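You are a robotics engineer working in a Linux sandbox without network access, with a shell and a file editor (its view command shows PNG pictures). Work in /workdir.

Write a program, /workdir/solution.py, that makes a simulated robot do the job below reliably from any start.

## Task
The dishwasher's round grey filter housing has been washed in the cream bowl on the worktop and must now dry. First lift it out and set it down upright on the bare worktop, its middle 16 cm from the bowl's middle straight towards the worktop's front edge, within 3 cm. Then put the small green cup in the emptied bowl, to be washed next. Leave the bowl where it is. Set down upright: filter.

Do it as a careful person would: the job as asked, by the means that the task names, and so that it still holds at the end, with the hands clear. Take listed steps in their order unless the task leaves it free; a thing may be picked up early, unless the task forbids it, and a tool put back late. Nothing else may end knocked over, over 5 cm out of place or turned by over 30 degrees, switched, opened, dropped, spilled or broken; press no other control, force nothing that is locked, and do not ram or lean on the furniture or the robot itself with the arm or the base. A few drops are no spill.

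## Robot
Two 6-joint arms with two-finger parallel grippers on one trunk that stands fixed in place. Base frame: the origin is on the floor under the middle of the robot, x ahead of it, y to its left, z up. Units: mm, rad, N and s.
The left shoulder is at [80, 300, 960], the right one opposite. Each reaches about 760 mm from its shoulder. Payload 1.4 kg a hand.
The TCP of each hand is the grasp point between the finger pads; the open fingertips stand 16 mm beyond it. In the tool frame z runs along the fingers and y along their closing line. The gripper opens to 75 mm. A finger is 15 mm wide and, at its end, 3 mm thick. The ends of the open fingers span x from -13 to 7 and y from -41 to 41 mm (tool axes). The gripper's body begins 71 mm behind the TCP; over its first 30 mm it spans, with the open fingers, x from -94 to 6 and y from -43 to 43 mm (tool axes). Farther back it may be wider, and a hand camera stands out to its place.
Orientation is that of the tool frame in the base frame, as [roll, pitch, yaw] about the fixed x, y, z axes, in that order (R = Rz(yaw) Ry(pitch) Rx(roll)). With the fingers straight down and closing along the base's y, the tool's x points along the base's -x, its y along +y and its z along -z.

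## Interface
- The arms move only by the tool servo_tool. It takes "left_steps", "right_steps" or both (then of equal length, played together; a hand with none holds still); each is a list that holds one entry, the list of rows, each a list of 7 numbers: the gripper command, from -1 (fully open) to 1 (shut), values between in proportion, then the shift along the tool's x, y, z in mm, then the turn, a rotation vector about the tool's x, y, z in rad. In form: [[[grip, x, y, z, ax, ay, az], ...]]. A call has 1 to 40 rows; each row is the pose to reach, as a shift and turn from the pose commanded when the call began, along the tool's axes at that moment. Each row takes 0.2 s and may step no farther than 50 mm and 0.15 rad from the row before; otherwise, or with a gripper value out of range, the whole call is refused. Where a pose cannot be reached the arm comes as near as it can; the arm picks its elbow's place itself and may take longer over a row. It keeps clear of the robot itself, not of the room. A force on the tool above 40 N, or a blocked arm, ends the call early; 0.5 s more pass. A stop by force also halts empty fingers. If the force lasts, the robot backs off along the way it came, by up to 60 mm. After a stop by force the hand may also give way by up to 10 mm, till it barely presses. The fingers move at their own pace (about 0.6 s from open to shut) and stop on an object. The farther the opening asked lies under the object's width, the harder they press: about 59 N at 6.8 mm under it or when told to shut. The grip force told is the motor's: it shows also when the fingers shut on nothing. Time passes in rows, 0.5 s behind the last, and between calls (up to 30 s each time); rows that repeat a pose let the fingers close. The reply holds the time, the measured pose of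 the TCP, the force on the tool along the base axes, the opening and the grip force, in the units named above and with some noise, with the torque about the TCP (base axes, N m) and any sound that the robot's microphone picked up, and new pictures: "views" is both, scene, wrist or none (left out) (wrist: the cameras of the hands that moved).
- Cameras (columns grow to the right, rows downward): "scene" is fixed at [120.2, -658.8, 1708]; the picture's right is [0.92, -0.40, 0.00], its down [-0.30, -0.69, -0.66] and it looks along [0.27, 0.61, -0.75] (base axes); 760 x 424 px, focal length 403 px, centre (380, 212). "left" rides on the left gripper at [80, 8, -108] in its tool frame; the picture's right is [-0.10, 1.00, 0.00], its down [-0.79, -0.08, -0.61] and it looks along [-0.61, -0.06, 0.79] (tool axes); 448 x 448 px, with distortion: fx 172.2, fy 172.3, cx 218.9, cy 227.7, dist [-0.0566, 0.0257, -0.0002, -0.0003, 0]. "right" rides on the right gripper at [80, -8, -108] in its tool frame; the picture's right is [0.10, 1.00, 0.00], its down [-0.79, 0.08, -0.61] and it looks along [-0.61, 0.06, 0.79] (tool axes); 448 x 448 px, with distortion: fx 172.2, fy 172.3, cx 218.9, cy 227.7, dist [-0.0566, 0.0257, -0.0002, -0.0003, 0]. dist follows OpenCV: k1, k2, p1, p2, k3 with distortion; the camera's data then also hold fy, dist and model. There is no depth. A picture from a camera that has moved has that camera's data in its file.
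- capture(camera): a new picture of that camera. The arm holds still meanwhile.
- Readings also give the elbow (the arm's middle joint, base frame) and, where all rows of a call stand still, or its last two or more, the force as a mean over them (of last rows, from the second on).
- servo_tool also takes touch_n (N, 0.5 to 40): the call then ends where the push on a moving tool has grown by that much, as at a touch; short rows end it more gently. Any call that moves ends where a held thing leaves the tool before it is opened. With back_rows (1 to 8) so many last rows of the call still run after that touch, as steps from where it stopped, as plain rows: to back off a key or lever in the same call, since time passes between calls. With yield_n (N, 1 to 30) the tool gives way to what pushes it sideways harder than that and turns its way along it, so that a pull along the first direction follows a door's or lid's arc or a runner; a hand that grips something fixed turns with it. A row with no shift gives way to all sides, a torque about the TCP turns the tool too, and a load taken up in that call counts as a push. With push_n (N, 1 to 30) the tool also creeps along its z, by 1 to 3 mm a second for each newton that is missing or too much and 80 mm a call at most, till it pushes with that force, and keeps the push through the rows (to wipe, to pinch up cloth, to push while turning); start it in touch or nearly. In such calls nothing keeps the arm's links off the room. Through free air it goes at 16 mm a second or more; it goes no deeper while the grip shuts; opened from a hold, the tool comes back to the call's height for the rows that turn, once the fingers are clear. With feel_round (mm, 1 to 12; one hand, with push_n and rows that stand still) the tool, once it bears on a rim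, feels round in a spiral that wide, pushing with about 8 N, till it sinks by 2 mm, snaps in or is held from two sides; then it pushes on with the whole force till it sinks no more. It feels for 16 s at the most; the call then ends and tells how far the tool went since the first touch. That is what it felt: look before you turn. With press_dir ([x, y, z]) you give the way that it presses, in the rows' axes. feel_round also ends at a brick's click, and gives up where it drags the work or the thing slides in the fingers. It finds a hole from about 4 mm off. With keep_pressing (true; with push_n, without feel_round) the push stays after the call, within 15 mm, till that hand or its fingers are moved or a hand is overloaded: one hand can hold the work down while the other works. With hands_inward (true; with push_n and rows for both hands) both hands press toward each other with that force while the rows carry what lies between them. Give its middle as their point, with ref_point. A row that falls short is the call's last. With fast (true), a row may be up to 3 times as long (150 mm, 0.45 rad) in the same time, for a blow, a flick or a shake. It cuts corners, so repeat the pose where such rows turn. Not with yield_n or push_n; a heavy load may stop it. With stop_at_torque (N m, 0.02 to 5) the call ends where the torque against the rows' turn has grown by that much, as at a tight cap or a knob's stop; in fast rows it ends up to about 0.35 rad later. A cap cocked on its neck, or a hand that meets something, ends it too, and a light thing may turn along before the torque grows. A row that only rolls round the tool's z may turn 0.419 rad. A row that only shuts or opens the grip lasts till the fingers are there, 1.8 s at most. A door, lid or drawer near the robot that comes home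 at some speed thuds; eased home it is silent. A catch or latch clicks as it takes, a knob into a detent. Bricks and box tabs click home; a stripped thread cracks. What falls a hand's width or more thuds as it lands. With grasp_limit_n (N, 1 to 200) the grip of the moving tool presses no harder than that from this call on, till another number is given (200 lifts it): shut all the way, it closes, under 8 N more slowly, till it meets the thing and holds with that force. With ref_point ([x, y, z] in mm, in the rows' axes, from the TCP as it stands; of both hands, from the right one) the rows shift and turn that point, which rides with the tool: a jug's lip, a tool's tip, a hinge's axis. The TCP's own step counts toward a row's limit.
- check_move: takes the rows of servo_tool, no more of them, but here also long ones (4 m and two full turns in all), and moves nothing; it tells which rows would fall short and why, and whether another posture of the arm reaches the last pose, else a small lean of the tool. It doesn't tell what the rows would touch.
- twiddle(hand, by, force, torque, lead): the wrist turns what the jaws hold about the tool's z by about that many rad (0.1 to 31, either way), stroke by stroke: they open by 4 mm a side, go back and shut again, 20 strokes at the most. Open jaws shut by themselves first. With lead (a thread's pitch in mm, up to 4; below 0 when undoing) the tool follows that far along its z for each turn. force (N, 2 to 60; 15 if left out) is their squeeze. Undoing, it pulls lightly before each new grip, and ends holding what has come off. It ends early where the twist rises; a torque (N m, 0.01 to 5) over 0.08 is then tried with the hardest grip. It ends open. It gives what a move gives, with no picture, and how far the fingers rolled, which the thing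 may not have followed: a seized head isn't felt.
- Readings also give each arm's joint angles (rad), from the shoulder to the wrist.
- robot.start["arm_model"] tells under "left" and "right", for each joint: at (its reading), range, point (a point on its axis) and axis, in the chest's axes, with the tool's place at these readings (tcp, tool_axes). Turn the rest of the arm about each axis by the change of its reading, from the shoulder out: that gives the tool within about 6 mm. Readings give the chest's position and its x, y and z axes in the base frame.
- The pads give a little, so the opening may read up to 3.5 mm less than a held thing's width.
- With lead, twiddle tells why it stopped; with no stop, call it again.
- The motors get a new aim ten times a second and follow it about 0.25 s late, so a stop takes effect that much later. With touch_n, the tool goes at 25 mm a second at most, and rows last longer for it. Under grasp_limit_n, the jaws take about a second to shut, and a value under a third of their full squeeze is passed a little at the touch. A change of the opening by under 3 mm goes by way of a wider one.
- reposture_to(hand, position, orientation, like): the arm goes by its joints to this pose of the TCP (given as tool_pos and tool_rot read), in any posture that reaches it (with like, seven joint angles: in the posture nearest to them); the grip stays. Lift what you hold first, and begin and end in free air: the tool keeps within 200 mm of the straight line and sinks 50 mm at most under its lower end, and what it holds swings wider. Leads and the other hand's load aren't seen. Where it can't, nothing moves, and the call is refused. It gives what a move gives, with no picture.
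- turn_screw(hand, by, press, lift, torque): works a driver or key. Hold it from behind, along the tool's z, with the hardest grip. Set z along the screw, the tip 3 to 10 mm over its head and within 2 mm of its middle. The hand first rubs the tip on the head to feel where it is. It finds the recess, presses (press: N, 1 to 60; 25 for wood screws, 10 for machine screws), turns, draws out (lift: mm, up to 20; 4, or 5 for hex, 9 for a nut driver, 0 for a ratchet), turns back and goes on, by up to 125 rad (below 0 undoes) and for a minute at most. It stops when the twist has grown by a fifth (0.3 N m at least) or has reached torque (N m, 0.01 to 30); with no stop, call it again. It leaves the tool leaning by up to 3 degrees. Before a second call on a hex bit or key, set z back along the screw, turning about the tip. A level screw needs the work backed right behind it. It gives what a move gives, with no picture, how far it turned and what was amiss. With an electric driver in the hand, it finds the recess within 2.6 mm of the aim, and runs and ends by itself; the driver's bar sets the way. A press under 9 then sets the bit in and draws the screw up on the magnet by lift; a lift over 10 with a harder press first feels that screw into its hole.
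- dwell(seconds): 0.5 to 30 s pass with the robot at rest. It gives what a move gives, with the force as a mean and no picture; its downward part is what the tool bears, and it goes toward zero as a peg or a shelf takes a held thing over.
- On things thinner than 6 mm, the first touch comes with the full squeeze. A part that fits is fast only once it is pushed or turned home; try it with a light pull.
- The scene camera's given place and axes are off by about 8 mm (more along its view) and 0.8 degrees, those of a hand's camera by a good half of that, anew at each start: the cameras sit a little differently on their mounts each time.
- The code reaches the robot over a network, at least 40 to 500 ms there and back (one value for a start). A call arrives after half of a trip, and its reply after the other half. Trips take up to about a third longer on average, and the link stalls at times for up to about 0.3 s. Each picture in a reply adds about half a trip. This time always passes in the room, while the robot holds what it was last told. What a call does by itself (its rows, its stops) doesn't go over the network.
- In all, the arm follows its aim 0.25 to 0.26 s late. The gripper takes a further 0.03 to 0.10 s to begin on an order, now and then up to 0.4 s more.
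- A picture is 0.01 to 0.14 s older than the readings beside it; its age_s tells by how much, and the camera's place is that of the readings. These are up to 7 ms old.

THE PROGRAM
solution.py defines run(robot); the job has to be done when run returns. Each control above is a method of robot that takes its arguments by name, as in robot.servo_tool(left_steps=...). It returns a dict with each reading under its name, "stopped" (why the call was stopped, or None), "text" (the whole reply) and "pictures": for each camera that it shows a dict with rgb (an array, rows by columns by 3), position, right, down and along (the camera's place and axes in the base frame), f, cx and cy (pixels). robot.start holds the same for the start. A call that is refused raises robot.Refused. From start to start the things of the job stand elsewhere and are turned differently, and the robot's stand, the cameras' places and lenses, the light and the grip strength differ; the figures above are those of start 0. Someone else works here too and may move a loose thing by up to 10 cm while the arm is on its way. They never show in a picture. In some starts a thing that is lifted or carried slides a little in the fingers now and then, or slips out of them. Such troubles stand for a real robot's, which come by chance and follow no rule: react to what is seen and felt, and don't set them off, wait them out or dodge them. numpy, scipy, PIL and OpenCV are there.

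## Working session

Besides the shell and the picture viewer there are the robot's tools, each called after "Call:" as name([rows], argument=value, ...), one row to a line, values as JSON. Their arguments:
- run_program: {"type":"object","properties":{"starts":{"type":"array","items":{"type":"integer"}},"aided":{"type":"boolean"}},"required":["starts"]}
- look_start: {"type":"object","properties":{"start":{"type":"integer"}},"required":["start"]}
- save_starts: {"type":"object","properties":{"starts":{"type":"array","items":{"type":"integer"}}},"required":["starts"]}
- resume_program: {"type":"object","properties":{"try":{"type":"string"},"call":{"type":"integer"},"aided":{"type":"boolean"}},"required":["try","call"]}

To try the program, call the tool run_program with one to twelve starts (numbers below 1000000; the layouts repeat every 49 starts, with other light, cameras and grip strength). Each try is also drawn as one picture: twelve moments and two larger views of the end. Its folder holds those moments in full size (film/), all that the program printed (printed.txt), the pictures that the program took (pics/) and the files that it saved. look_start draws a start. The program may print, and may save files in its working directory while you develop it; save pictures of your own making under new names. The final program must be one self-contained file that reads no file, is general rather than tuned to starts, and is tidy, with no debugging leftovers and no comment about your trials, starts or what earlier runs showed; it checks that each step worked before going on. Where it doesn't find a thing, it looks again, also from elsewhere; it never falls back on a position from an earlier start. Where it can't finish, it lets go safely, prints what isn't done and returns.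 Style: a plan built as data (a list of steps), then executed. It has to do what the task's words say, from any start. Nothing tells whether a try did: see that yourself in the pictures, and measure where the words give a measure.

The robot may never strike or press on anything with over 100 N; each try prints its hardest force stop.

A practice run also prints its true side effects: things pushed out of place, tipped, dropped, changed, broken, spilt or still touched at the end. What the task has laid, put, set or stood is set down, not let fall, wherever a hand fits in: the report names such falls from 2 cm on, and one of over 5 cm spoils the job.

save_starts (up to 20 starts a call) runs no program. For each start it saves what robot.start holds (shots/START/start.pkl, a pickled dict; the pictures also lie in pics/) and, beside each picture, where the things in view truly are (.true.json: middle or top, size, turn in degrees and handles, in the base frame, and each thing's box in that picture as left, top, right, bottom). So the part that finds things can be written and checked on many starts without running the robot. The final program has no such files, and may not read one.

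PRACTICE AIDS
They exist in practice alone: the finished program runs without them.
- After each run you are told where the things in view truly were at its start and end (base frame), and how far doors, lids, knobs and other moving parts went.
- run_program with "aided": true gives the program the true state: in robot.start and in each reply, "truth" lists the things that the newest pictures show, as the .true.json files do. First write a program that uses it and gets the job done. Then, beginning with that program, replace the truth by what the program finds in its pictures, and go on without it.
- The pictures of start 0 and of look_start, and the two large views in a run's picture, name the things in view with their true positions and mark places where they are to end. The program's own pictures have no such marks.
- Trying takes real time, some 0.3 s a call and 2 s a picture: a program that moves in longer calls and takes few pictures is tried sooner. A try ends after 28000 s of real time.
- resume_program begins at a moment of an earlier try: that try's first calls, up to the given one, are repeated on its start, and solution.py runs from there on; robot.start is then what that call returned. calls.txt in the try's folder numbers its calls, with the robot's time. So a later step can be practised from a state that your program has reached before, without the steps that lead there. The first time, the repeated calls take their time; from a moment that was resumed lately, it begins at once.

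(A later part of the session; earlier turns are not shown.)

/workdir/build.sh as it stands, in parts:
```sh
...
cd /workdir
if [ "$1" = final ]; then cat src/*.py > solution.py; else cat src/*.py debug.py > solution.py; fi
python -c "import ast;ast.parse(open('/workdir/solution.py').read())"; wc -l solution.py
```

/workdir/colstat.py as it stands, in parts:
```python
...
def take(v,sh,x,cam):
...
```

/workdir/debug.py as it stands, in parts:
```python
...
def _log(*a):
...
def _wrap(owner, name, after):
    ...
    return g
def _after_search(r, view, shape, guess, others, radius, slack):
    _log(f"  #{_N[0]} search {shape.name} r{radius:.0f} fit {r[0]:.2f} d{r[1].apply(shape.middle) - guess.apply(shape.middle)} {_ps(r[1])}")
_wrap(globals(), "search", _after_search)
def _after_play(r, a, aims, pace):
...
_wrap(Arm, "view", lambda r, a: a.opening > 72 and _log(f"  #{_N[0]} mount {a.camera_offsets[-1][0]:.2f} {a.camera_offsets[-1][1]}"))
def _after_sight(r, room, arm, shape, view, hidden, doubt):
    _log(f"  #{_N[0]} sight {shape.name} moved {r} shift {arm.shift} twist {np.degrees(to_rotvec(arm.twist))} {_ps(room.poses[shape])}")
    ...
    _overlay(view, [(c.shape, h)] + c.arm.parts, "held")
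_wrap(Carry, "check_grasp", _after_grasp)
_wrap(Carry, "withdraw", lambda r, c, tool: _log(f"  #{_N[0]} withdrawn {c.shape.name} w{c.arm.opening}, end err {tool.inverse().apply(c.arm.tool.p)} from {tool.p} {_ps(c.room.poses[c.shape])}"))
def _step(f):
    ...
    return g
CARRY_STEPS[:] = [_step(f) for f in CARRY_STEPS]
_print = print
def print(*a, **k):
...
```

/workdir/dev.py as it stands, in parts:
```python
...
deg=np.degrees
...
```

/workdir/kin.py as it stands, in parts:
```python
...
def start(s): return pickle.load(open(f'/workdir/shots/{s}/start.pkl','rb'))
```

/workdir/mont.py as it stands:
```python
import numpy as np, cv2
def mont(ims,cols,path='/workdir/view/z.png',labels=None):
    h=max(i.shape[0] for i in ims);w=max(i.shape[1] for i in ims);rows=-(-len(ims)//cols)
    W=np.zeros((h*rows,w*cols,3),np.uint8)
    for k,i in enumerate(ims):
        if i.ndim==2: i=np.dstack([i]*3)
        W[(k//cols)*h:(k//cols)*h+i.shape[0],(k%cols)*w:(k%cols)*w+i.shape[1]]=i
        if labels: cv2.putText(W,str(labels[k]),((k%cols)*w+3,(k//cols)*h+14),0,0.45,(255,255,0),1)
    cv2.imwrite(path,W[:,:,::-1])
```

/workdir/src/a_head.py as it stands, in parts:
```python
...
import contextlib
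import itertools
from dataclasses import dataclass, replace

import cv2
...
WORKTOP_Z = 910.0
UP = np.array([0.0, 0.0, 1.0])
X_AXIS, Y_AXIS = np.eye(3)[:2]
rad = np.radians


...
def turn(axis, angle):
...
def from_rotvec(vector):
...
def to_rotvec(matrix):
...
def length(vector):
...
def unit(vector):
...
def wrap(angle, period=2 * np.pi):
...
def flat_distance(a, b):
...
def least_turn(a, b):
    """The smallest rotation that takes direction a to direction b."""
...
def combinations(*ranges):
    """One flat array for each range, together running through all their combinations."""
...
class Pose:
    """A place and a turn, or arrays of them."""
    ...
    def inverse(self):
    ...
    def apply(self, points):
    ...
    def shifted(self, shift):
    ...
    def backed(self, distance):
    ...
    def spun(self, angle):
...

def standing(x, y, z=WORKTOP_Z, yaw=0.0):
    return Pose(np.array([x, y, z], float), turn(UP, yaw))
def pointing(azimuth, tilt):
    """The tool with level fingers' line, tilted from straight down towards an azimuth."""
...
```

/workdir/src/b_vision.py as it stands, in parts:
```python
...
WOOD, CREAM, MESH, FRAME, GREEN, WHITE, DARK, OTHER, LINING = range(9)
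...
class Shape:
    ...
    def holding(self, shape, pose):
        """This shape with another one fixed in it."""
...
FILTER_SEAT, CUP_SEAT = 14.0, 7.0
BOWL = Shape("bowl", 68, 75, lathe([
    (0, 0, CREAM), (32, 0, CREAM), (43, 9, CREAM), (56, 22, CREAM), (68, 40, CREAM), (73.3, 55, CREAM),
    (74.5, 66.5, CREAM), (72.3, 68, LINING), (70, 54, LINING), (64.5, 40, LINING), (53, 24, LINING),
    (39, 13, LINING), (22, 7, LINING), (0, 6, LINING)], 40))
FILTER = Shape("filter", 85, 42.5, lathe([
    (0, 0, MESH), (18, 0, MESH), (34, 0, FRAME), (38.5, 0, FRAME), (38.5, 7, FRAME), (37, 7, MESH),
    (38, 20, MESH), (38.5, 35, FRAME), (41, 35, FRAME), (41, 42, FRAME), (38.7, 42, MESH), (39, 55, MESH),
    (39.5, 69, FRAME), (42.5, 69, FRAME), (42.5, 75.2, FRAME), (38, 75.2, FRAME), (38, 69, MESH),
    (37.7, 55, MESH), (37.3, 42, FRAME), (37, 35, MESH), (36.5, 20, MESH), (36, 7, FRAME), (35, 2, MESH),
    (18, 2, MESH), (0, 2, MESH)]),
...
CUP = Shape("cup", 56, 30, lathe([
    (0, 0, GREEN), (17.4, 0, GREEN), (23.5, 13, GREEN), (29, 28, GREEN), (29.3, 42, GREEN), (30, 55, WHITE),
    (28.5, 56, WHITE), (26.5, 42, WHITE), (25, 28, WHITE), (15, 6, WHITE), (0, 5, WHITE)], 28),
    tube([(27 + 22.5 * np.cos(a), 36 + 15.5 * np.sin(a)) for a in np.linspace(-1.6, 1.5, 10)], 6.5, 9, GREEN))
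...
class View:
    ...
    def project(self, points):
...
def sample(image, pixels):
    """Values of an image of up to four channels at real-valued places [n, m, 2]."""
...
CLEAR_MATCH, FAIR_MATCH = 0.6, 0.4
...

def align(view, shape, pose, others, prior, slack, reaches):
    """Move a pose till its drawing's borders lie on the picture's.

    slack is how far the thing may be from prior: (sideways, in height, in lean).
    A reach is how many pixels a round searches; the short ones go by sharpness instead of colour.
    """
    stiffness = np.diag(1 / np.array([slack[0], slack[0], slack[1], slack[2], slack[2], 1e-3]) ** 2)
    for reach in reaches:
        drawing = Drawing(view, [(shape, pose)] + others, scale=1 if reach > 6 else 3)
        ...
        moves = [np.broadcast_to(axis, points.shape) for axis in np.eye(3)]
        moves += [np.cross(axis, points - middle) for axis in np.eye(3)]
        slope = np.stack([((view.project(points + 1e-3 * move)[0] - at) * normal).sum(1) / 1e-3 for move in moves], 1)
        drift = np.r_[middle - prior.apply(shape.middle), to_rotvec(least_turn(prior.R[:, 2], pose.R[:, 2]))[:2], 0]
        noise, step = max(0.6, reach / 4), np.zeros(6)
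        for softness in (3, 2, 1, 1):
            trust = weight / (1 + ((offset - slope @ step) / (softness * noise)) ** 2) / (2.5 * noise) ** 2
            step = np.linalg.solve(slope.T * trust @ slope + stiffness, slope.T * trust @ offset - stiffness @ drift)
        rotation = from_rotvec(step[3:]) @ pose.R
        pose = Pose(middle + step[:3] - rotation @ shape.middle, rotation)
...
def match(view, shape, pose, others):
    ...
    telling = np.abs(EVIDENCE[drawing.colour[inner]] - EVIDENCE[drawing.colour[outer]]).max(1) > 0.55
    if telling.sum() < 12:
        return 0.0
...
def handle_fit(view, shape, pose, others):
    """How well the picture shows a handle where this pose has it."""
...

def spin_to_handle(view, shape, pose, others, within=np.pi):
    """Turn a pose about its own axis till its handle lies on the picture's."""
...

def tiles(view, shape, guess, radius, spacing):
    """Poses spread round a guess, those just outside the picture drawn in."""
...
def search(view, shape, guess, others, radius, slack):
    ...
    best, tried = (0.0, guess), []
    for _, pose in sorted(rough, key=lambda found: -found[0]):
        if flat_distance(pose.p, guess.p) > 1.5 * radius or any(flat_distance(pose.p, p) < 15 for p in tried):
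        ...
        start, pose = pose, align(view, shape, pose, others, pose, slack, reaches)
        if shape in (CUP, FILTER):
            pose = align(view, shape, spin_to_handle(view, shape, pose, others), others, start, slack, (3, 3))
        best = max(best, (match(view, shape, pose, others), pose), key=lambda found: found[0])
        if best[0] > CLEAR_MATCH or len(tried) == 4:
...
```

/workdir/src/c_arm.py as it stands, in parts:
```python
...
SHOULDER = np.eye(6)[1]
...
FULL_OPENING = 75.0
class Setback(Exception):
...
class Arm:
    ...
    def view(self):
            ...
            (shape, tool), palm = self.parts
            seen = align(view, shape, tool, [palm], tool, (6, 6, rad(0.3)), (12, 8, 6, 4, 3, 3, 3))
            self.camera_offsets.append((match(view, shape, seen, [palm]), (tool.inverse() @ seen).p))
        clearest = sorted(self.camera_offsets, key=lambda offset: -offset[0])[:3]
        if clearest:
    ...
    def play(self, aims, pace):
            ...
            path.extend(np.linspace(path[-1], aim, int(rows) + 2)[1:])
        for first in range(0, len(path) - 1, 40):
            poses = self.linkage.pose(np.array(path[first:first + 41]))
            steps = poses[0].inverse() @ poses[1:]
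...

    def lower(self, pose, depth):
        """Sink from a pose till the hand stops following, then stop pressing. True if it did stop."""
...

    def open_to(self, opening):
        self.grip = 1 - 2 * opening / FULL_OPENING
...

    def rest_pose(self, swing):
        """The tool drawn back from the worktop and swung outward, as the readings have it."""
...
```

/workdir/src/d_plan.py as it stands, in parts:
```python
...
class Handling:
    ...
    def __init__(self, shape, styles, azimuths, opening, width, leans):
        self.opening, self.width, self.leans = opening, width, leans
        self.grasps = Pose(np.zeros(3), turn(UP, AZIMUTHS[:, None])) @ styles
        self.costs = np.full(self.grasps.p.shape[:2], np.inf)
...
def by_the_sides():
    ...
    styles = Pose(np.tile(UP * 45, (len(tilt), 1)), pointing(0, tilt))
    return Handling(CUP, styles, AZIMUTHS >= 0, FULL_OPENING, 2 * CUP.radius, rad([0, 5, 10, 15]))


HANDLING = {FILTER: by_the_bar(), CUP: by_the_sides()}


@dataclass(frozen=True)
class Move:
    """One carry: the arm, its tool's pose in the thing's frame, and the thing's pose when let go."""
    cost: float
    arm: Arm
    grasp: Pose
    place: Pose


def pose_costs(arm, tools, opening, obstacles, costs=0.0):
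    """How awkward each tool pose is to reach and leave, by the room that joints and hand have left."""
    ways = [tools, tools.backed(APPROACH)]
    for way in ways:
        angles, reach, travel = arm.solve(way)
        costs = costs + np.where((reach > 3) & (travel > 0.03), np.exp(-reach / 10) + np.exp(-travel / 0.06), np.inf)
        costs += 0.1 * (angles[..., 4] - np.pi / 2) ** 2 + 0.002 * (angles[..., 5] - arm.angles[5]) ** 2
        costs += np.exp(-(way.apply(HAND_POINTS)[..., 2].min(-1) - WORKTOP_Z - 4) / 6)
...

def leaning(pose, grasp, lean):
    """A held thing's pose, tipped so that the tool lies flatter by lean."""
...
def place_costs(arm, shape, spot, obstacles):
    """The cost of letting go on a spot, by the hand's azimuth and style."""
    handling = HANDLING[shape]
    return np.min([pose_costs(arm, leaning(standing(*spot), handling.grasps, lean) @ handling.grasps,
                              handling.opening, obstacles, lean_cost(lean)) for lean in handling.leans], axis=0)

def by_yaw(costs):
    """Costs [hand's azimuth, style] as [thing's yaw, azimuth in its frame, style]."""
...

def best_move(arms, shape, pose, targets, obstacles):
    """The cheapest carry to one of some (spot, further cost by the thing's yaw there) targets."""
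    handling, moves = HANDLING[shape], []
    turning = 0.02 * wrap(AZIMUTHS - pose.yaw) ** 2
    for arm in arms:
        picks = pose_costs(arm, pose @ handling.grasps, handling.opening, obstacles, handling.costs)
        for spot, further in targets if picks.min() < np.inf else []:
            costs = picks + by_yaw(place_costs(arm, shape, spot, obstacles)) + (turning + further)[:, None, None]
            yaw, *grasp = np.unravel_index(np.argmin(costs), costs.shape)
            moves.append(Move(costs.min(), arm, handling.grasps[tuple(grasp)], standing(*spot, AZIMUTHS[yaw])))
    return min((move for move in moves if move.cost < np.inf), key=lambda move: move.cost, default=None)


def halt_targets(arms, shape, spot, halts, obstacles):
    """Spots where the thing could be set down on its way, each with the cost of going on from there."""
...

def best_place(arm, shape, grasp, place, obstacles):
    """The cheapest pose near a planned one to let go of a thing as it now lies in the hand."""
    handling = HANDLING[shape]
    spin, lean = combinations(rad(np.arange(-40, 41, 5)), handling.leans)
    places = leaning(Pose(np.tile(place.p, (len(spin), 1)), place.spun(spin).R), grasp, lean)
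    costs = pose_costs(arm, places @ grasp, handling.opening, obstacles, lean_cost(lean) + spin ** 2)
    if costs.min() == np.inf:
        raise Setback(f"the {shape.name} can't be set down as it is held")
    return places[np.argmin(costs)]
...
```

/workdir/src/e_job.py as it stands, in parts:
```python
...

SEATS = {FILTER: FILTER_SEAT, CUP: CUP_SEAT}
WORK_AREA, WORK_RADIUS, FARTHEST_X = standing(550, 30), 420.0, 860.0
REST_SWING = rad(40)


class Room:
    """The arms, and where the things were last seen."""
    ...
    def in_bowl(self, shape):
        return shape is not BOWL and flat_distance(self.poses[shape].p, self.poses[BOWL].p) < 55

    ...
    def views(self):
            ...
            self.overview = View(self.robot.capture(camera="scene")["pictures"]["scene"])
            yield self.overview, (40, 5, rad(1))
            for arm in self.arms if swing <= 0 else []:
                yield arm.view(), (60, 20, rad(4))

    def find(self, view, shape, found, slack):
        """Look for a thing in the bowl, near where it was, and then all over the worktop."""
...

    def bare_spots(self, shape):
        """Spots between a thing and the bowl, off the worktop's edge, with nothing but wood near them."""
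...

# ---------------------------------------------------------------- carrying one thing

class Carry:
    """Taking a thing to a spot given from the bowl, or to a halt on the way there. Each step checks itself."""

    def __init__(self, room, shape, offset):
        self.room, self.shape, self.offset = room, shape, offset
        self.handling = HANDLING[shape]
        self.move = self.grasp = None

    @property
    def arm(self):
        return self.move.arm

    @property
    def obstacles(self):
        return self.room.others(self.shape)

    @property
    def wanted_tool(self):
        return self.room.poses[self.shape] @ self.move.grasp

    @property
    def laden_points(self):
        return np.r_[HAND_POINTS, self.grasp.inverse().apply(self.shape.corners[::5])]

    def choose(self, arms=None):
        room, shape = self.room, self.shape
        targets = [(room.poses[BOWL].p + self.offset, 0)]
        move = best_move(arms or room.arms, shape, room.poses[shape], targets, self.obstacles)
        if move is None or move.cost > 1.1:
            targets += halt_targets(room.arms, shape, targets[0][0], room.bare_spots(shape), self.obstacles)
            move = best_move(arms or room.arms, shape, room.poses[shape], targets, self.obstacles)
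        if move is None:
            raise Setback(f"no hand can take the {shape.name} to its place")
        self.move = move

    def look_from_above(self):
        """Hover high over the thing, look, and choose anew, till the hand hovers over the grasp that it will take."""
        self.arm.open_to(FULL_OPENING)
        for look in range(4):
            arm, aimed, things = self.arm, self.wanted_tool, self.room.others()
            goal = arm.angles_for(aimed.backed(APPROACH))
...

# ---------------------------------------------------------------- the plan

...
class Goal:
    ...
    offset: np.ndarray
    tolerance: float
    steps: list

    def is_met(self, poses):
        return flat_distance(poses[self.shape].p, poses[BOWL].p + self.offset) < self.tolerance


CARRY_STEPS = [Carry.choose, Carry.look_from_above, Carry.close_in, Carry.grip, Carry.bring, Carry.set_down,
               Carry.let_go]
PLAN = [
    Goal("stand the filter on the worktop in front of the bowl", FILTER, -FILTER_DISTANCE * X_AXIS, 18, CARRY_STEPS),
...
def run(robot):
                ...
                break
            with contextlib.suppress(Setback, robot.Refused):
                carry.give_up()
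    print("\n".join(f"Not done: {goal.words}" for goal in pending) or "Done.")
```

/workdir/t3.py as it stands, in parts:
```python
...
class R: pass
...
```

```bash
cd /workdir; ./tr.sh 014 8 66 100 | grep "cup" | grep -v "r20 fit 0.00" | sed -e "s/('filter'[^)]*), //; s/, ('bowl'[^)]*)//; s/SURVEY.*'cup'/SURVEY/" | cut -c1-120 | tail -12; ls runs/014_start8/pics | grep png | tr '\n' ' ' | cut -c1-400; python - <<'EOF'
import cv2,glob,numpy as np
def last(s,k): return sorted(glob.glob(f'/workdir/runs/014_start{s}/pics/*{k}.png'))
ims=[]
g=lambda im:(255*(im/255)**0.7).astype(np.uint8)
ims.append(g(cv2.imread(last(8,'left')[6])))
ims.append(g(cv2.imread(last(12,'left')[-1])))
ims.append(g(cv2.imread(last(3,'left')[-1])))
row=[]
import json
for s,(x,y,z) in ((7,(670,127,950)),(13,(641,209,950)),(12,(419,-218,930)),(3,(700,120,940))):
    f=last(s,'scene')[-1]; j=json.load(open(f[:-3]+'json')); j=j.get('camera',j)
    d=np.array([x,y,z])-j['position']; u=j['cx']+j['f']*(d@j['right'])/(d@j['along']); v=j['cy']+j['f']*(d@j['down'])/(d@j['along'])
    u,v=int(u),int(v); row.append(cv2.resize(g(cv2.imread(f))[v-42:v+42,u-42:u+42],(336,336),interpolation=cv2.INTER_CUBIC))
cv2.imwrite('/workdir/view/z.png',np.vstack([np.hstack(ims),np.hstack(row)]))
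EOF
```

```text
 choose cup left cost 0.34 az-40 t45 r82 -> az-40 t45 r35 place [620 115 917. ]  yaw160
 #83 truth [('cup', [479, -49, 938], 156, 0)]
 #83 search cup r45 fit 0.69 d[-6 -5 5] [481 -59 915] lean[-1 4] yaw159
 #83 sight cup moved False shift [1 1 -12] twist [4 -3 0] [490 -53. 910. ]  yaw160
 choose cup left cost 0.44 az-40 t50 r90 -> az-40 t50 r38 place [620 115 917. ]  yaw160
 #86 truth [('cup', [479, -49, 938], 156, 0)]
 #86 search cup r20 fit 0.68 d[-0 2 0] [489 -50 910] lean[0 0] yaw160
 #86 sight cup moved False shift [1 -0 -13. ] twist [4 -4 0] [490 -53. 910. ]  yaw160
 #89 truth [('cup', [479, -49, 938], 156, 0)]
 #89 search cup r20 fit 0.73 d[-1. 0 -0] [490 -52 909] lean[0 -2] yaw160
 #89 sight cup moved False shift [4 -0 -12. ] twist [4 -1 0] [490 -53. 910. ]  yaw160
 #95 truth [('cup', [599, 118, 1041], 158, 8)]
000_left.png 000_right.png 000_scene.png 003_scene.png 010_left.png 014_left.png 016_left.png 023_left.png 037_left.png 040_left.png 045_scene.png 053_right.png 057_right.png 062_right.png 070_right.png 088_right.png 090_right.png 095_scene.png 102_left.png 105_left.png 109_left.png 116_left.png 129_left.png 131_left.png 136_scene.png 141_scene.png 142_left.png 143_right.png 152_left.png 159_scene
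```

View /workdir/view/z.png

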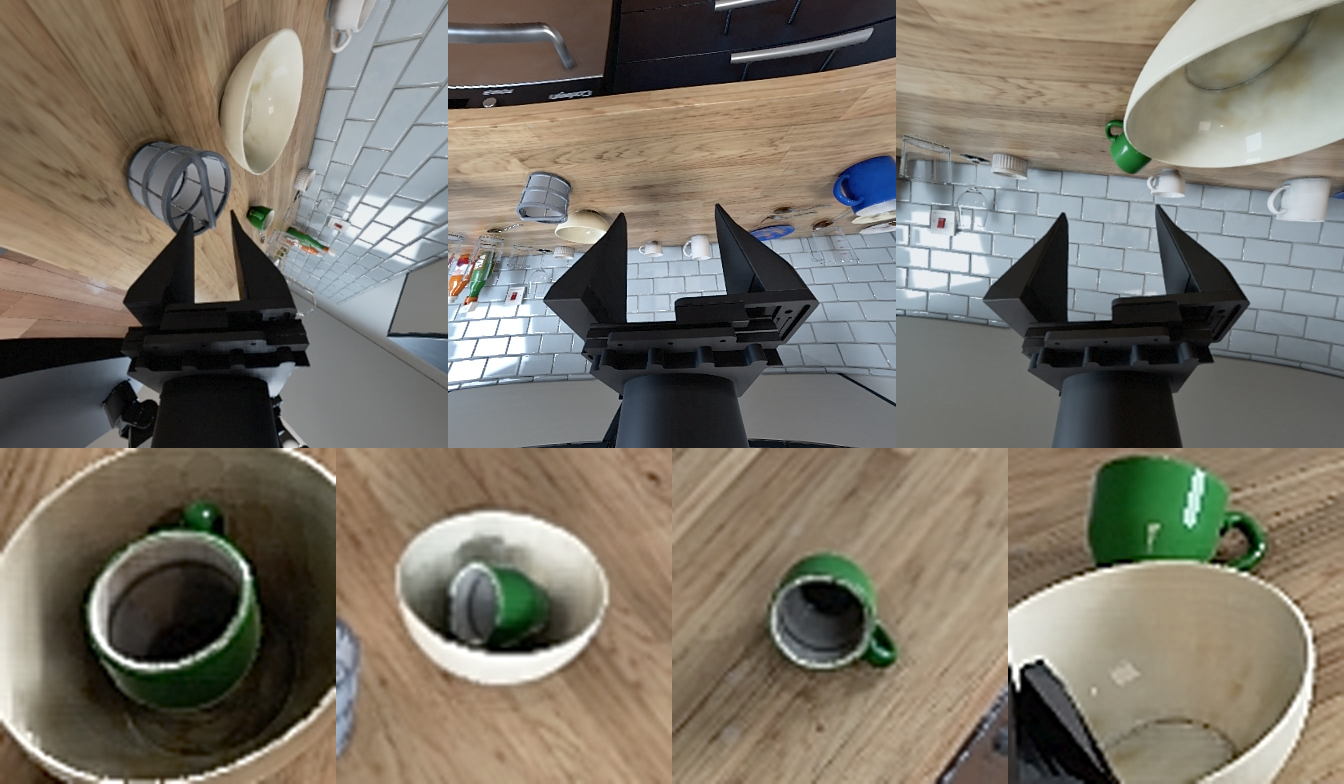

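```bash
cd /workdir; grep -n "truth" runs/014_start10/trace.txt | sed -e "s/.*#\([0-9]*\).*('cup', \([^)]*\)).*/\1 \2/" | awk '{k=$2 $3} k!=l{print} {l=k}'; grep -n "in the left hand's way" runs/014_start10/trace.txt; n=$(grep "in the left hand's way" runs/014_start10/trace.txt | sed 's/#\([0-9]*\).*/\1/'); ./tr.sh 014 10 $((n-7)) $((n+3)) | grep -v "mount" | sed -e "s/('filter'[^)]*), //; s/, ('bowl'[^)]*)//" | cut -c1-150; for s in 2 3 4 5 6 7 8 9 10 11 12 13; do grep "withdrawn filter" runs/014_start$s/trace.txt | cut -c1-70; done; python -c "
from dev import *
S=start(0); chest=Pose(np.array(S['chest position']), np.array(S['chest axes']).T); l=Linkage(S['arm_model']['left'],chest); print(l.points, deg(l.limits))"
```

```text
3 [546.0, -96.0, 938.0], -35.0, 0
125 [501.0, -119.0, 938.0], -35.0, 0
236:#119 PRINT Setback: something is in the left hand's way
 #112 l t223 at [486 -55 1077. ] cmd-read [3 -1 -1. ] sag [-0 0 -2 -2 -2 -1] w75 F[-5, 2, -2]
 #113 truth [('cup', [546, -96, 938], -35, 0)]
 #113 search cup r45 fit 0.87 d[1. -1 2. ] [520 -83 912. ] lean[0 1] yaw-30
 #113 sight cup moved False shift [-19 14 -18] twist [0 -0 0. ] [519 -81 910. ]  yaw-30
 choose cup left cost 0.63 az-40 t50 r26 -> az-40 t50 r22 place [616. 107 917. ]  yaw-30
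#113 STEP close_in
 #114 l t226 at [483 -51 1074. ] cmd-read [3. -1 -1] sag [-0 0 -3 -2 -1 -1] w75 F[-5, 3, -2]
 #115 l t229 at [493 -60. 999] cmd-read [1 0 -4] sag [-0 0 -3 -2 -1 -1] w75 F[-6, 3, -2]
 reach err [0 -0 0] [-0 -0. -0]
 #116 truth [('cup', [546, -96, 938], -35, 0)]
 #116 search cup r20 fit 0.89 d[-2 1. -2] [517 -81 907] lean[-0 -0. ] yaw-64
 #116 sight cup moved False shift [-17 13 -15] twist [1 -0 0. ] [519 -81 910. ]  yaw-64
 #117 l t237 at [510 -61 985] cmd-read [4 2 -15] sag [-0 -0 -3 -1 -0 -1] w75 F[-8, 3, 0]
 #118 l t238 at [510 -61 985] cmd-read [5 2 -21] sag [-2 4 4 -7 -3 -7] w75 F[-4, 0, 4]
 #119 l t240 at [510 -61 986] cmd-read [5 3 -26] sag [-4 8 12 -14 -6 -9] w75 F[3, -3, 10]
#119 PRINT Setback: something is in the left hand's way
 #120 l t241 at [510 -61 986] cmd-read [5 3 -26] sag [-6 20 7 -10 -9 -13] w75 F[3, -4, 9]
 #121 l t244 at [501 -35 1004] cmd-read [0 1 8] sag [0. 0. 0. 0. 0. 0.] w75 F[6, -3, 2]
 #121 withdrawn cup w75, end err [3. -1 -33] from [510 -61 986] [519 -81 910. ]  yaw-64
 #122 l t250 at [217 459 1097] cmd-read [-3. -0 -1] sag [-0 -0 -2 -0 -1 -0] w75 F[2, -0, 4]
  #36 withdrawn filter w28.3, end err [ -2.6   3.1 -35.1] from [521.7 
  #34 withdrawn filter w32.1, end err [ -1.    3.8 -36.4] from [474.7 
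  #35 withdrawn filter w24.1, end err [ -1.8   2.4 -36.1] from [517.5 
  #36 withdrawn filter w25.9, end err [ -2.1   3.6 -38. ] from [459.8 
  #37 withdrawn filter w33.8, end err [ -0.9   3.8 -35.7] from [511.  
  #35 withdrawn filter w23.8, end err [ -0.    2.9 -35.1] from [500.  
  #32 withdrawn filter w32.0, end err [ -0.8   3.4 -35.5] from [461.5 
  #39 withdrawn filter w24.1, end err [ -0.5   4.9 -35.2] from [559.5 
  #36 withdrawn filter w32.1, end err [ -0.9   3.2 -35.4] from [456.8 
  #158 withdrawn filter w43.9, end err [  0.4   0.5 -33.4] from [456.8
  #36 withdrawn filter w35.7, end err [ -1.1   3.  -35.2] from [475.5 
  #34 withdrawn filter w28.4, end err [ -3.6   2.1 -34.6] from [467.8 
  #35 withdrawn filter w31.8, end err [ -0.3   2.6 -36.7] from [472.3 
[[  60.1  300.1  919.1]
 [  80.1  300.2  960. ]
 [ 101.8  300.3 1223.1]
 [ 348.8  301.8 1274.1]
 [ 388.8  302.  1200.4]
 [ 349.6  301.5 1164.8]] [[-148.  173.]
 [ -88.  118.]
 [   2.  175.]
 [ -88.   88.]
 [   2.  178.]
 [-118.  118.]]
```

```bash
cd /workdir; python - <<'EOF'
p='src/b_vision.py'; s=open(p).read()
def rep(a,b):
    global s
    assert s.count(a)==1,(s.count(a),a)
    s=s.replace(a,b)
rep('''def align(view, shape, pose, others, prior, slack, reaches):
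    """Move a pose till its drawing's borders lie on the picture's.

    slack is how far the thing may be from prior: (sideways, in height, in lean).
    A reach is how many pixels a round searches; the short ones go by sharpness instead of colour.
    """
    stiffness = np.diag(1 / np.array([slack[0], slack[0], slack[1], slack[2], slack[2], 1e-3]) ** 2)
''','''@dataclass(frozen=True)
class Slack:
    """How far a thing may be from where it is thought to be."""
    aside: float
    height: float
    lean: float
    spin: float = 0.0


def align(view, shape, pose, others, prior, slack, reaches=(8, 6, 4, 3, 3, 3)):
    """Move and tip a pose till its drawing's borders lie on the picture's.

    A reach is how many pixels a round searches; the short ones go by sharpness instead of colour.
    """
    stiffness = np.diag(1 / np.array([slack.aside, slack.aside, slack.height, slack.lean, slack.lean]) ** 2)
''')
rep("""        moves += [np.cross(axis, points - middle) for axis in np.eye(3)]
""","""        moves += [np.cross(axis, points - middle) for axis in pose.R.T[:2]]
""")
rep("""        drift = np.r_[middle - prior.apply(shape.middle), to_rotvec(least_turn(prior.R[:, 2], pose.R[:, 2]))[:2], 0]
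        noise, step = max(0.6, reach / 4), np.zeros(6)
""","""        tipping = to_rotvec(least_turn(prior.R[:, 2], pose.R[:, 2])) @ pose.R[:, :2]
        drift = np.r_[middle - prior.apply(shape.middle), tipping]
        noise, step = max(0.6, reach / 4), np.zeros(5)
""")
rep("rotation = from_rotvec(step[3:]) @ pose.R","rotation = pose.R @ from_rotvec(np.r_[step[3:], 0])")
rep("    if telling.sum() < 12:","    if telling.sum() < 24:")
old=s[s.index("def spin_to_handle("):s.index("def tiles(")]
rep(old,'''def spin_to_handle(view, shape, pose, others, slack):
    """Turn a pose about its own axis till its handle lies on the picture's; beyond the slack only with good reason."""
    angles = np.arange(-1, 1, 1 / 24) * shape.period / 2
    fits = np.array([handle_fit(view, shape, pose.spun(angle), others) for angle in angles])
    spread = np.ptp(fits)
    fits -= 0.5 * spread * np.minimum((angles / slack.spin) ** 2, 1)
    good = np.clip(fits - fits.max() + 0.15 * spread + 1e-9, 0, None)
    gaps = wrap(angles - angles[np.argmax(fits)], shape.period)
    good[np.abs(gaps) > shape.period / 8] = 0
    return pose.spun(angles[np.argmax(fits)] + np.average(gaps, weights=good))


''')
rep("""        if shape in (CUP, FILTER):
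            pose = align(view, shape, spin_to_handle(view, shape, pose, others), others, start, slack, (3, 3))
""","""        if slack.spin and shape in (CUP, FILTER):
            pose = align(view, shape, spin_to_handle(view, shape, pose, others, slack), others, start, slack, (3, 3))
""")
s+='''

def search_fallen(view, shape, middle, others, slack, in_bowl):
    """Like search, for a thing that lies on its side near a point, or leans any way in the bowl."""
    leans = rad([20, 45, 70, 90] if in_bowl else [67, 88] if shape is CUP else [88])
    found = []
    for lean, azimuth in itertools.product(leans, rad(np.arange(0, 360, 30))):
        rotation = turn(UP, azimuth) @ turn(Y_AXIS, lean) @ turn(UP, np.pi / 2)
        pose = Pose(middle - rotation @ shape.middle, rotation)
        if not in_bowl:
            pose = pose.shifted(UP * (WORKTOP_Z - pose.apply(shape.corners)[:, 2].min()))
        found.append(search(view, shape, pose, others, 15 if in_bowl else 35, replace(slack, lean=rad(10), spin=0)))
    _, pose = max(found, key=lambda result: result[0])
    return search(view, shape, pose, others, 10, replace(slack, lean=rad(10)))


def share_in_bowl(view, bowl, colours):
    """How much of a bowl's mouth shows some colours."""
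    mouth = np.c_[tuple(combinations(np.arange(-66, 67, 3), np.arange(-66, 67, 3), [BOWL.height]))]
    mouth = bowl.apply(mouth[length(mouth[:, :2]) < 66])
    return float(sample(view.colour[..., colours].sum(-1), view.project(mouth)[0][None]).mean())
'''
open(p,'w').write(s)

p='src/c_arm.py'; s=open(p).read()
rep("(6, 6, rad(0.3)), (12, 8","Slack(6, 6, rad(0.3)), (12, 8")
old=s[s.index("    def lower("):s.index("    def open_to(")]
rep(old,'''    def lower(self, goal):
        """Sink by the shoulder to about some joint angles, till the hand stops following; then stop pressing."""
        down = SHOULDER / flat_distance(self.linkage.pose(goal).p, self.linkage.points[1])
        for height in (34, 24):
            self.follow([goal - height * down], 12)
        if self.reading.p[2] - self.linkage.pose(goal).p[2] > 32:
            raise Setback(f"something is in the {self.side} hand's way")
        lead, heights = self.aim - self.angles, 2 * [self.reading.p[2]]
        for sunk in range(4, 64, 4):
            self.play(2 * [self.aim + 4 * down], 10)
            heights.append(self.reading.p[2])
            if heights[-3] - heights[-1] < 3 and heights[0] - heights[-1] < sunk - 5.5:
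                return self.play(2 * [self.angles + lead], 10)
        raise Setback(f"there is nothing under the {self.side} hand's load")

''')
open(p,'w').write(s)

p='src/d_plan.py'; s=open(p).read()
rep("        self.opening, self.width, self.leans = opening, width, leans\n","        self.shape, self.opening, self.width, self.leans = shape, opening, width, leans\n")
rep("""rad([0, 5, 10, 15]))


HANDLING = {FILTER: by_the_bar(), CUP: by_the_sides()}
""","""rad([0, 5, 10, 15, 20]))


def by_the_sides_lying():
    tilt, roll = combinations(rad(np.arange(25, 126, 10)), rad([0, 180]))
    styles = Pose(np.tile(UP * 43, (len(tilt), 1)), pointing(0, tilt) @ turn(UP, roll)).backed(3)
    return Handling(CUP, styles, AZIMUTHS >= 0, FULL_OPENING, 2 * CUP.radius, rad(np.arange(-120, 121, 10)))


HANDLING = {FILTER: by_the_bar(), CUP: by_the_sides()}
FALLEN_HANDLING = {**HANDLING, CUP: by_the_sides_lying()}
""")
old=s[s.index("def leaning("):s.index("def by_yaw(")]
rep(old,'''def leaning(shape, pose, grasp, lean):
    """A held thing's pose, tipped about its middle so that the tool lies flatter by lean."""
    rotation = pose.R @ turn(grasp.R[..., 1], -lean)
    return Pose(pose.apply(shape.middle) - rotation @ shape.middle, rotation)


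def lean_cost(lean):
    return np.minimum((lean / rad(25)) ** 2, 1.2)


def place_costs(arm, handling, spot, obstacles, costs=0.0):
    """The cost of letting go on a spot, by the hand's azimuth and style."""
    return np.min([pose_costs(arm, leaning(handling.shape, standing(*spot), handling.grasps, lean) @ handling.grasps,
                              handling.opening, obstacles, costs + lean_cost(lean)) for lean in handling.leans], axis=0)


''')
rep("""def best_move(arms, shape, pose, targets, obstacles):""","""def best_move(arms, handling, pose, targets, obstacles):""")
rep("""    handling, moves = HANDLING[shape], []
    turning = 0.02 * wrap(AZIMUTHS - pose.yaw) ** 2
""","""    moves, turning = [], 0.02 * wrap(AZIMUTHS - pose.yaw) ** 2
""")
rep("""            costs = picks + by_yaw(place_costs(arm, shape, spot, obstacles)) + (turning + further)[:, None, None]
""","""            places = place_costs(arm, handling, spot, obstacles, np.where(picks.min(0) < np.inf, 0, np.inf))
            costs = picks + by_yaw(places) + (turning + further)[:, None, None]
""")
rep("""def halt_targets(arms, shape, spot, halts, obstacles):""","""def halt_targets(arms, handling, spot, halts, obstacles):""")
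rep("""    handling = HANDLING[shape]
    endings = [place_costs(arm, shape, spot""","""    endings = [place_costs(arm, handling, spot""")
rep("""def best_place(arm, shape, grasp, place, obstacles):""","""def best_place(arm, handling, grasp, place, obstacles):""")
rep("""    handling = HANDLING[shape]
    spin, lean""","""    spin, lean""")
rep("leaning(Pose(np.tile(place.p, (len(spin), 1)), place.spun(spin).R), grasp, lean)","leaning(handling.shape, place.spun(spin), grasp, lean)")
rep("""f"the {shape.name} can't be set down""","""f"the {handling.shape.name} can't be set down""")
open(p,'w').write(s)

p='src/e_job.py'; s=open(p).read()
rep("yield self.overview, (40, 5, rad(1))","yield self.overview, Slack(40, 5, rad(1), np.inf)")
rep("yield arm.view(), (60, 20, rad(4))","yield arm.view(), Slack(60, 20, rad(4), np.inf)")
old=s[s.index("    def find("):s.index("    def bare_spots(")]
rep(old,'''    def guesses(self, shape):
        """Where to look on the worktop, and how far around: near where a thing was, and then all over."""
        if shape in self.poses:
            yield standing(*self.poses[shape].p[:2]), 130
        yield WORK_AREA, WORK_RADIUS

    def find_bowl(self, view, slack):
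        models = [BOWL.holding(FILTER, standing(0, 0, FILTER_SEAT)), BOWL]
        for guess, radius in self.guesses(BOWL):
            fit, pose = max((search(view, model, guess, [], radius, slack) for model in models), key=first)
            if fit > FAIR_MATCH and pose.p[0] < FARTHEST_X:
                return standing(*pose.p[:2])

    def find(self, view, shape, found, slack):
        """Look for a thing in the bowl and then on the worktop, standing or fallen."""
        bowl, others = found[BOWL], list(found.items())
        if shape is CUP and share_in_bowl(view, bowl, [GREEN]) > 0.025:
            return bowl.shifted(UP * CUP_SEAT)
        guesses = list(self.guesses(shape))
        if shape is FILTER and share_in_bowl(view, bowl, [MESH, FRAME]) > 0.1:
            guesses.insert(0, (bowl.shifted(UP * FILTER_SEAT), 20))
        for guess, radius in guesses:
            fit, pose = search(view, shape, guess, others, radius, slack)
            pose = standing(*pose.p[:2], guess.p[2], pose.yaw)
            if 0.1 < fit < CLEAR_MATCH:
                fallen = search_fallen(view, shape, pose.apply(shape.middle), others, slack, guess.p[2] > WORKTOP_Z)
                fit, pose = max((fit, pose), (fallen[0] - 0.08, fallen[1]), key=first)
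            if fit > FAIR_MATCH and pose.p[0] < FARTHEST_X:
                return pose

    def survey(self):
        """Draw the hands back and find all the things anew."""
        found = {}
        for view, slack in self.views():
            for shape in (BOWL, FILTER, CUP):
                if shape not in found and (shape is BOWL or BOWL in found):
                    pose = self.find_bowl(view, slack) if shape is BOWL else self.find(view, shape, found, slack)
                    if pose is not None:
                        found[shape] = pose
            if len(found) == 3:
                break
        else:
            raise Setback("not found: " + ", ".join(s.name for s in (BOWL, FILTER, CUP) if s not in found))
        self.poses = found
        for arm in self.arms:
            self.rest(arm)

    def sight(self, arm, shape, view, doubt, held=()):
        """Find a thing in a hand's picture. What differs from where it was is the arm's error, unless it has moved.

        held lists the (shape, pose) in the hand. Returns whether the thing has moved.
        """
        base, carried = BOWL if self.in_bowl(shape) else shape, dict(held)
        group = [base] + [s for s in (FILTER, CUP) if base is BOWL and s not in carried and self.in_bowl(s)]
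        model, known = base, self.poses[base]
        for member in group[1:]:
            model = model.holding(member, known.inverse() @ self.poses[member])
        others = arm.parts + list(held) + self.others(*group, *carried)
        fallen = known.lean > FALLEN_LEAN
        slack = Slack(doubt, 0.7 * doubt, rad(10 if fallen else 1.5 + doubt / 12), rad(30) * (doubt > NEAR_DOUBT))
        fit, seen = search(view, model, known, others, doubt, slack)
        if fit < CLEAR_MATCH:
            fit, seen = max((fit, seen), search(view, model, known, others, 130, slack), key=first)
        if fit < FAIR_MATCH:
            raise Setback(f"the {shape.name} isn't in the {arm.side} hand's picture")
        rotation = seen.R if fallen else least_turn(seen.R[:, 2], known.R[:, 2]) @ seen.R
        offset = (seen.apply(base.middle) - known.apply(base.middle)) * (1, 1, 0)
        moved = length(offset) > doubt
        pose = Pose(known.apply(base.middle) + moved * offset - rotation @ base.middle, rotation)
        for member in group:
            self.poses[member] = pose @ known.inverse() @ self.poses[member]
        correction = pose @ seen.inverse()
        arm.mend(correction)
        view.camera = correction @ view.camera
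        if shape is not base:
            others, pose, slack = arm.parts + self.others(shape), self.poses[shape], Slack(8, 3, rad(6), rad(45))
            pose = align(view, shape, pose, others, pose, slack)
            self.poses[shape] = spin_to_handle(view, shape, pose, others, slack)
        return moved

''')
rep("SEATS = {FILTER: FILTER_SEAT, CUP: CUP_SEAT}\n","")
rep("REST_SWING = rad(40)\n","""REST_SWING = rad(40)
FALLEN_LEAN = rad(12)
FAR_DOUBT, NEAR_DOUBT = 45.0, 20.0  # how far off a hand may be before and after its first look
""")
rep("flat_distance(self.poses[shape].p, self.poses[BOWL].p) < 55","flat_distance(self.poses[shape].apply(shape.middle), self.poses[BOWL].p) < 55")
old=s[s.index("class Carry:"):s.index("# ---------------------------------------------------------------- the plan")]
rep(old,'''class Carry:
    """Taking a thing to a spot given from the bowl, or to a halt on the way there. Each step checks itself."""

    def __init__(self, room, shape, offset):
        self.room, self.shape, self.offset = room, shape, offset
        self.handling = (FALLEN_HANDLING if room.poses[shape].lean > FALLEN_LEAN else HANDLING)[shape]
        self.move = self.grasp = self.origin = None

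    @property
    def arm(self):
        return self.move.arm

    @property
    def obstacles(self):
        return self.room.others(self.shape)

    @property
    def target(self):
        return self.room.poses[BOWL].p + self.offset

    @property
    def wanted_tool(self):
        return self.room.poses[self.shape] @ self.move.grasp

    @property
    def held(self):
        return self.arm.tool @ self.grasp.inverse()

    @property
    def placing_tool(self):
        return best_place(self.arm, self.handling, self.grasp, self.move.place, self.obstacles) @ self.grasp

    def choose(self, arms=None):
        room, shape, arms = self.room, self.shape, arms or self.room.arms
        move = best_move(arms, self.handling, room.poses[shape], [(self.target, 0)], self.obstacles)
        if move is None or move.cost > 1.1:
            halts = halt_targets(room.arms, HANDLING[shape], self.target, room.bare_spots(shape), self.obstacles)
            move = cheapest([move, best_move(arms, self.handling, room.poses[shape], halts, self.obstacles)])
        if move is None:
            raise Setback(f"no hand can take the {shape.name} to its place")
        self.move = move

    def look_from_above(self):
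        """Hover high over the thing, look, and choose anew, till the hand hovers over the grasp that it will take."""
        arm = self.arm
        arm.open_to(FULL_OPENING)
        for look in range(4):
            aimed, things = self.wanted_tool, self.room.others()
            goal = arm.angles_for(aimed.backed(APPROACH))
            goal = goal - headroom(arm, goal[None], HAND_POINTS, things, 50)
            travel(arm, goal, HAND_POINTS, things, 35, 40)
            arm.follow([goal])
            self.room.sight(arm, self.shape, arm.view(), FAR_DOUBT)
            if look == 0 or not is_near(aimed, self.wanted_tool, 10, rad(8)):
                self.choose([arm])
            if is_near(aimed, self.wanted_tool, 20, rad(23)):
                return
        raise Setback(f"the {self.shape.name} isn't found twice in one place")

    def close_in(self):
        """Near the thing along the fingers, looking again at each stop."""
        arm = self.arm
        arm.open_to(self.handling.opening)
        for distance, rise in ((APPROACH + 10, 15), (APPROACH - 5, 0)):
            for _ in range(3):
                arm.reach(self.wanted_tool.backed(distance).shifted(UP * rise), 2 + rise / 4)
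                before = self.wanted_tool.inverse() @ arm.tool
                if self.room.sight(arm, self.shape, arm.view(), NEAR_DOUBT):
                    raise Setback(f"the {self.shape.name} has been moved")
                if length((self.wanted_tool.inverse() @ arm.tool).p - before.p) < 4 + rise:
                    break
        for distance in (APPROACH / 2, 0):
            arm.reach(self.wanted_tool.backed(distance), 2.5, 6)

    def grip(self):
        self.arm.open_to(0)
        self.check_hold()
        self.grasp, self.origin = self.room.poses[self.shape].inverse() @ self.arm.tool, self.arm.angles

    def check_hold(self):
        if not -5.5 < self.arm.opening - self.handling.width < 6:
            raise Setback(f"the {self.shape.name} isn't in the fingers: they are {self.arm.opening:.0f} mm apart")

    def look_at_load(self):
        """See how the thing lies in the hand. Returns the picture."""
        arm, view = self.arm, self.arm.view()
        seen = align(view, self.shape, self.held, arm.parts + self.obstacles, self.held, Slack(8, 8, rad(6)))
        self.grasp = seen.inverse() @ arm.tool
        return view

    def carry_to(self, goal):
        points = np.r_[HAND_POINTS, self.grasp.inverse().apply(self.shape.corners[::5])]
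        travel(self.arm, goal, points, self.obstacles, 25, 20)
        self.check_hold()

    def bring(self):
        """Lift the thing clear and take it near its place, to where the hand's camera can see the bowl."""
        tool, bowl = self.placing_tool, self.room.poses[BOWL]
        short = max(BOWL_LOOKOUT - flat_distance(tool.p, bowl.p), 0)
        self.carry_to(self.arm.angles_for(tool.shifted(short * (0.6 * UP - unit(tool.R[:, 2] * (1, 1, 0))))))
        view = self.look_at_load()
        if flat_distance(self.move.place.p, self.target) < 1:
            self.room.sight(self.arm, BOWL, view, FAR_DOUBT, [(self.shape, self.held)])
            self.move = replace(self.move, place=replace(self.move.place, p=self.target))

    def set_down(self):
        goal = self.arm.angles_for(self.placing_tool)
        self.carry_to(goal)
        self.arm.lower(goal)
        self.check_hold()

    def let_go(self):
        """Open, centre the fingers on the thing as it has settled, draw them back, and see that it stays."""
        arm, shape, grasp = self.arm, self.shape, self.grasp
        arm.release(max(opening for opening in np.arange(self.handling.opening, FULL_OPENING + 1, 2)
                        if opening == self.handling.opening or hand_gap(grasp, opening, shape.corners) > 4))
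        self.look_at_load()
        stood = self.room.poses[shape] = self.held
        self.grasp = None
        aside = arm.tool.inverse().apply(stood.apply(self.move.grasp.p))[1]
        tool = arm.tool.shifted(np.clip(aside, -10, 10) * arm.tool.R[:, 1])
        for _ in range(3):
            arm.withdraw(tool, APPROACH)
            fit, seen = search(arm.view(), shape, stood, arm.parts + self.obstacles, 40, Slack(20, 20, rad(8)))
            if fit < FAIR_MATCH or length(seen.apply(grasp.p) - arm.tool.p) > APPROACH / 2:
                return
            tool = tool.shifted(-4 * UP)
        raise Setback(f"the {shape.name} clings to the fingers")

    def put_back(self):
        """Set what the hand still holds down where it came from."""
        if self.grasp is not None:
            self.arm.open_to(0)
            if self.arm.opening < 2.5:
                self.grasp = None
            else:
                self.carry_to(self.origin)
                self.arm.lower(self.origin)

    def free_hand(self):
        if self.grasp is not None:
            self.let_go()
        elif self.move is not None:
            self.arm.release(max(self.handling.opening, self.arm.opening))
            self.arm.withdraw(self.arm.tool, APPROACH)


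''')
rep("# ---------------------------------------------------------------- carrying one thing\n","# ---------------------------------------------------------------- carrying one thing\n\nBOWL_LOOKOUT = 100.0\n\n")
rep("""    tolerance: float
    steps: list

    def is_met(self, poses):
        return flat_distance(poses[self.shape].p, poses[BOWL].p + self.offset) < self.tolerance
""","""    tolerance: float
    steps: list

    def is_met(self, poses):
        pose = poses[self.shape]
        return pose.lean < FALLEN_LEAN and flat_distance(pose.p, poses[BOWL].p + self.offset) < self.tolerance
""")
rep("PLAN = [","RECOVERY_STEPS = [Carry.put_back, Carry.free_hand]\nPLAN = [")
rep("""            with contextlib.suppress(Setback, robot.Refused):
                carry.give_up()
""","""            for step in RECOVERY_STEPS:
                with contextlib.suppress(Setback, robot.Refused):
                    step(carry)
""")
open(p,'w').write(s)

p='src/c_arm.py'; s=open(p).read()
rep("""    def rest_pose(""",'''    def withdraw(self, tool, distance):
        """Draw back along the fingers from a pose, easing the lower finger down from what it might lift."""
        way = -tool.R[:, 2] - tool.R[2, 1] * tool.R[:, 1] / 6
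        self.follow([self.solve(tool.shifted(way * gone))[0] for gone in (0, distance / 2, distance)], 8)

    def rest_pose(''')
open(p,'w').write(s)
p='src/d_plan.py'; s=open(p).read()
rep("    return min((move for move in moves if move.cost < np.inf), key=lambda move: move.cost, default=None)\n","    return cheapest(moves)\n")
rep("def pose_costs(","""def cheapest(moves):
    return min((move for move in moves if move and move.cost < np.inf), key=lambda move: move.cost, default=None)


def pose_costs(""")
open(p,'w').write(s)
p='src/a_head.py'; s=open(p).read()
rep("def standing(","""def is_near(a, b, distance, angle):
    change = a.inverse() @ b
    return length(change.p) < distance and length(to_rotvec(change.R)) < angle


def standing(""")
rep("import itertools\n","import itertools\nimport operator\n")
rep("rad = np.radians\n","rad, first = np.radians, operator.itemgetter(0)\n")
open(p,'w').write(s)
p='src/b_vision.py'; s=open(p).read()
s=s.replace("key=lambda found: found[0])","key=first)").replace("key=lambda result: result[0])","key=first)").replace("key=lambda found: -found[0])","key=first, reverse=True)")
open(p,'w').write(s)
p='src/c_arm.py'; s=open(p).read()
s=s.replace("key=lambda offset: -offset[0])","key=first, reverse=True)").replace("for first in range(0, len(path) - 1, 40)","for start in range(0, len(path) - 1, 40)").replace("path[first:first + 41]","path[start:start + 41]")
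open(p,'w').write(s)
p='debug.py'; s=open(p).read()
rep("def _after_sight(r, room, arm, shape, view, hidden, doubt):","def _after_sight(r, room, arm, shape, view, doubt, held=()):\n    hidden = dict(held)")
rep('_wrap(Carry, "check_grasp"','_wrap(Carry, "look_at_load"')
i=s.index('_wrap(Carry, "withdraw"'); j=s.index("\n",i)
s=s[:i]+'_wrap(Arm, "withdraw", lambda r, a, tool, d: _log(f"  #{_N[0]} withdrawn w{a.opening}, end err {tool.inverse().apply(a.tool.p)} from {tool.p}"))'+s[j:]
rep("""def _after_search(r, view, shape, guess, others, radius, slack):
""","""def _after_search(r, view, shape, guess, others, radius, slack):
    if radius in (15, 35): return
""")
rep("CARRY_STEPS[:] =","RECOVERY_STEPS[:] = [_step(f) for f in RECOVERY_STEPS]\nCARRY_STEPS[:] =")
open(p,'w').write(s)
EOF
./build.sh; cat t3.py | head -40; cat runs/014_start7/pics/003_scene.json | head -c 700; ls runs/014_start7/pics/*scene*
```

```text
1299 solution.py
from dev import *
import sys
class R: pass
np.set_printoptions(precision=0)
for s in range(int(sys.argv[1]),40,2):
    r=R();r.start=start(s);T=true_poses(truth(s));t0=time.time()
    room=Room(r);v=room.overview=View(r.start['pictures']['scene']);found={}
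    for sh in (BOWL,FILTER,CUP):
        p=room.find(v,sh,found,(40,5,rad(1)))
        if p is not None: found[sh]=p
        if BOWL not in found: break
    out=' '.join(f"{sh.name} {(p.p-T[sh.name].p)} {deg(wrap(p.yaw-T[sh.name].yaw,sh.period)):.0f} m{match(v,sh,p,[(a,b) for a,b in found.items() if a is not sh]):.2f}" for sh,p in found.items())+f' {time.time()-t0:.1f}s'
    room.poses={BOWL:T['bowl'],FILTER:T['filter'],CUP:T['cup']};t0=time.time()
    for g in PLAN+PLAN[1:]:
        if g.is_met(room.poses): continue
        c=Carry(room,g.shape,g.offset)
        try: c.choose()
        except Setback as e: out+=' '+str(e);break
        room.poses[g.shape]=c.move.place;out+=f' | {c.arm.side[0]} {c.move.cost:.2f} {c.move.place.p[:2]}'
    print(s,out,f'{time.time()-t0:.1f}s')
{"position": [393.4, 522.3, 1748.2], "right": [-0.992, -0.1264, 0.0], "down": [-0.0972, 0.7631, -0.6389], "along": [0.0808, -0.6338, -0.7693], "f": 582.5, "cx": 380.0, "cy": 212.0, "age_s": 0.081}runs/014_start7/pics/000_scene.json
runs/014_start7/pics/000_scene.png
runs/014_start7/pics/003_scene.json
runs/014_start7/pics/003_scene.png
runs/014_start7/pics/050_scene.json
runs/014_start7/pics/050_scene.png
runs/014_start7/pics/098_scene.json
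runs/014_start7/pics/098_scene.png
runs/014_start7/pics/104_scene.json
runs/014_start7/pics/104_scene.png
runs/014_start7/pics/112_scene.json
runs/014_start7/pics/112_scene.png
runs/014_start7/pics/121_scene.json
runs/014_start7/pics/121_scene.png
runs/014_start7/pics/127_scene.json
runs/014_start7/pics/127_scene.png
runs/014_start7/pics/135_scene.json
runs/014_start7/pics/135_scene.png
```

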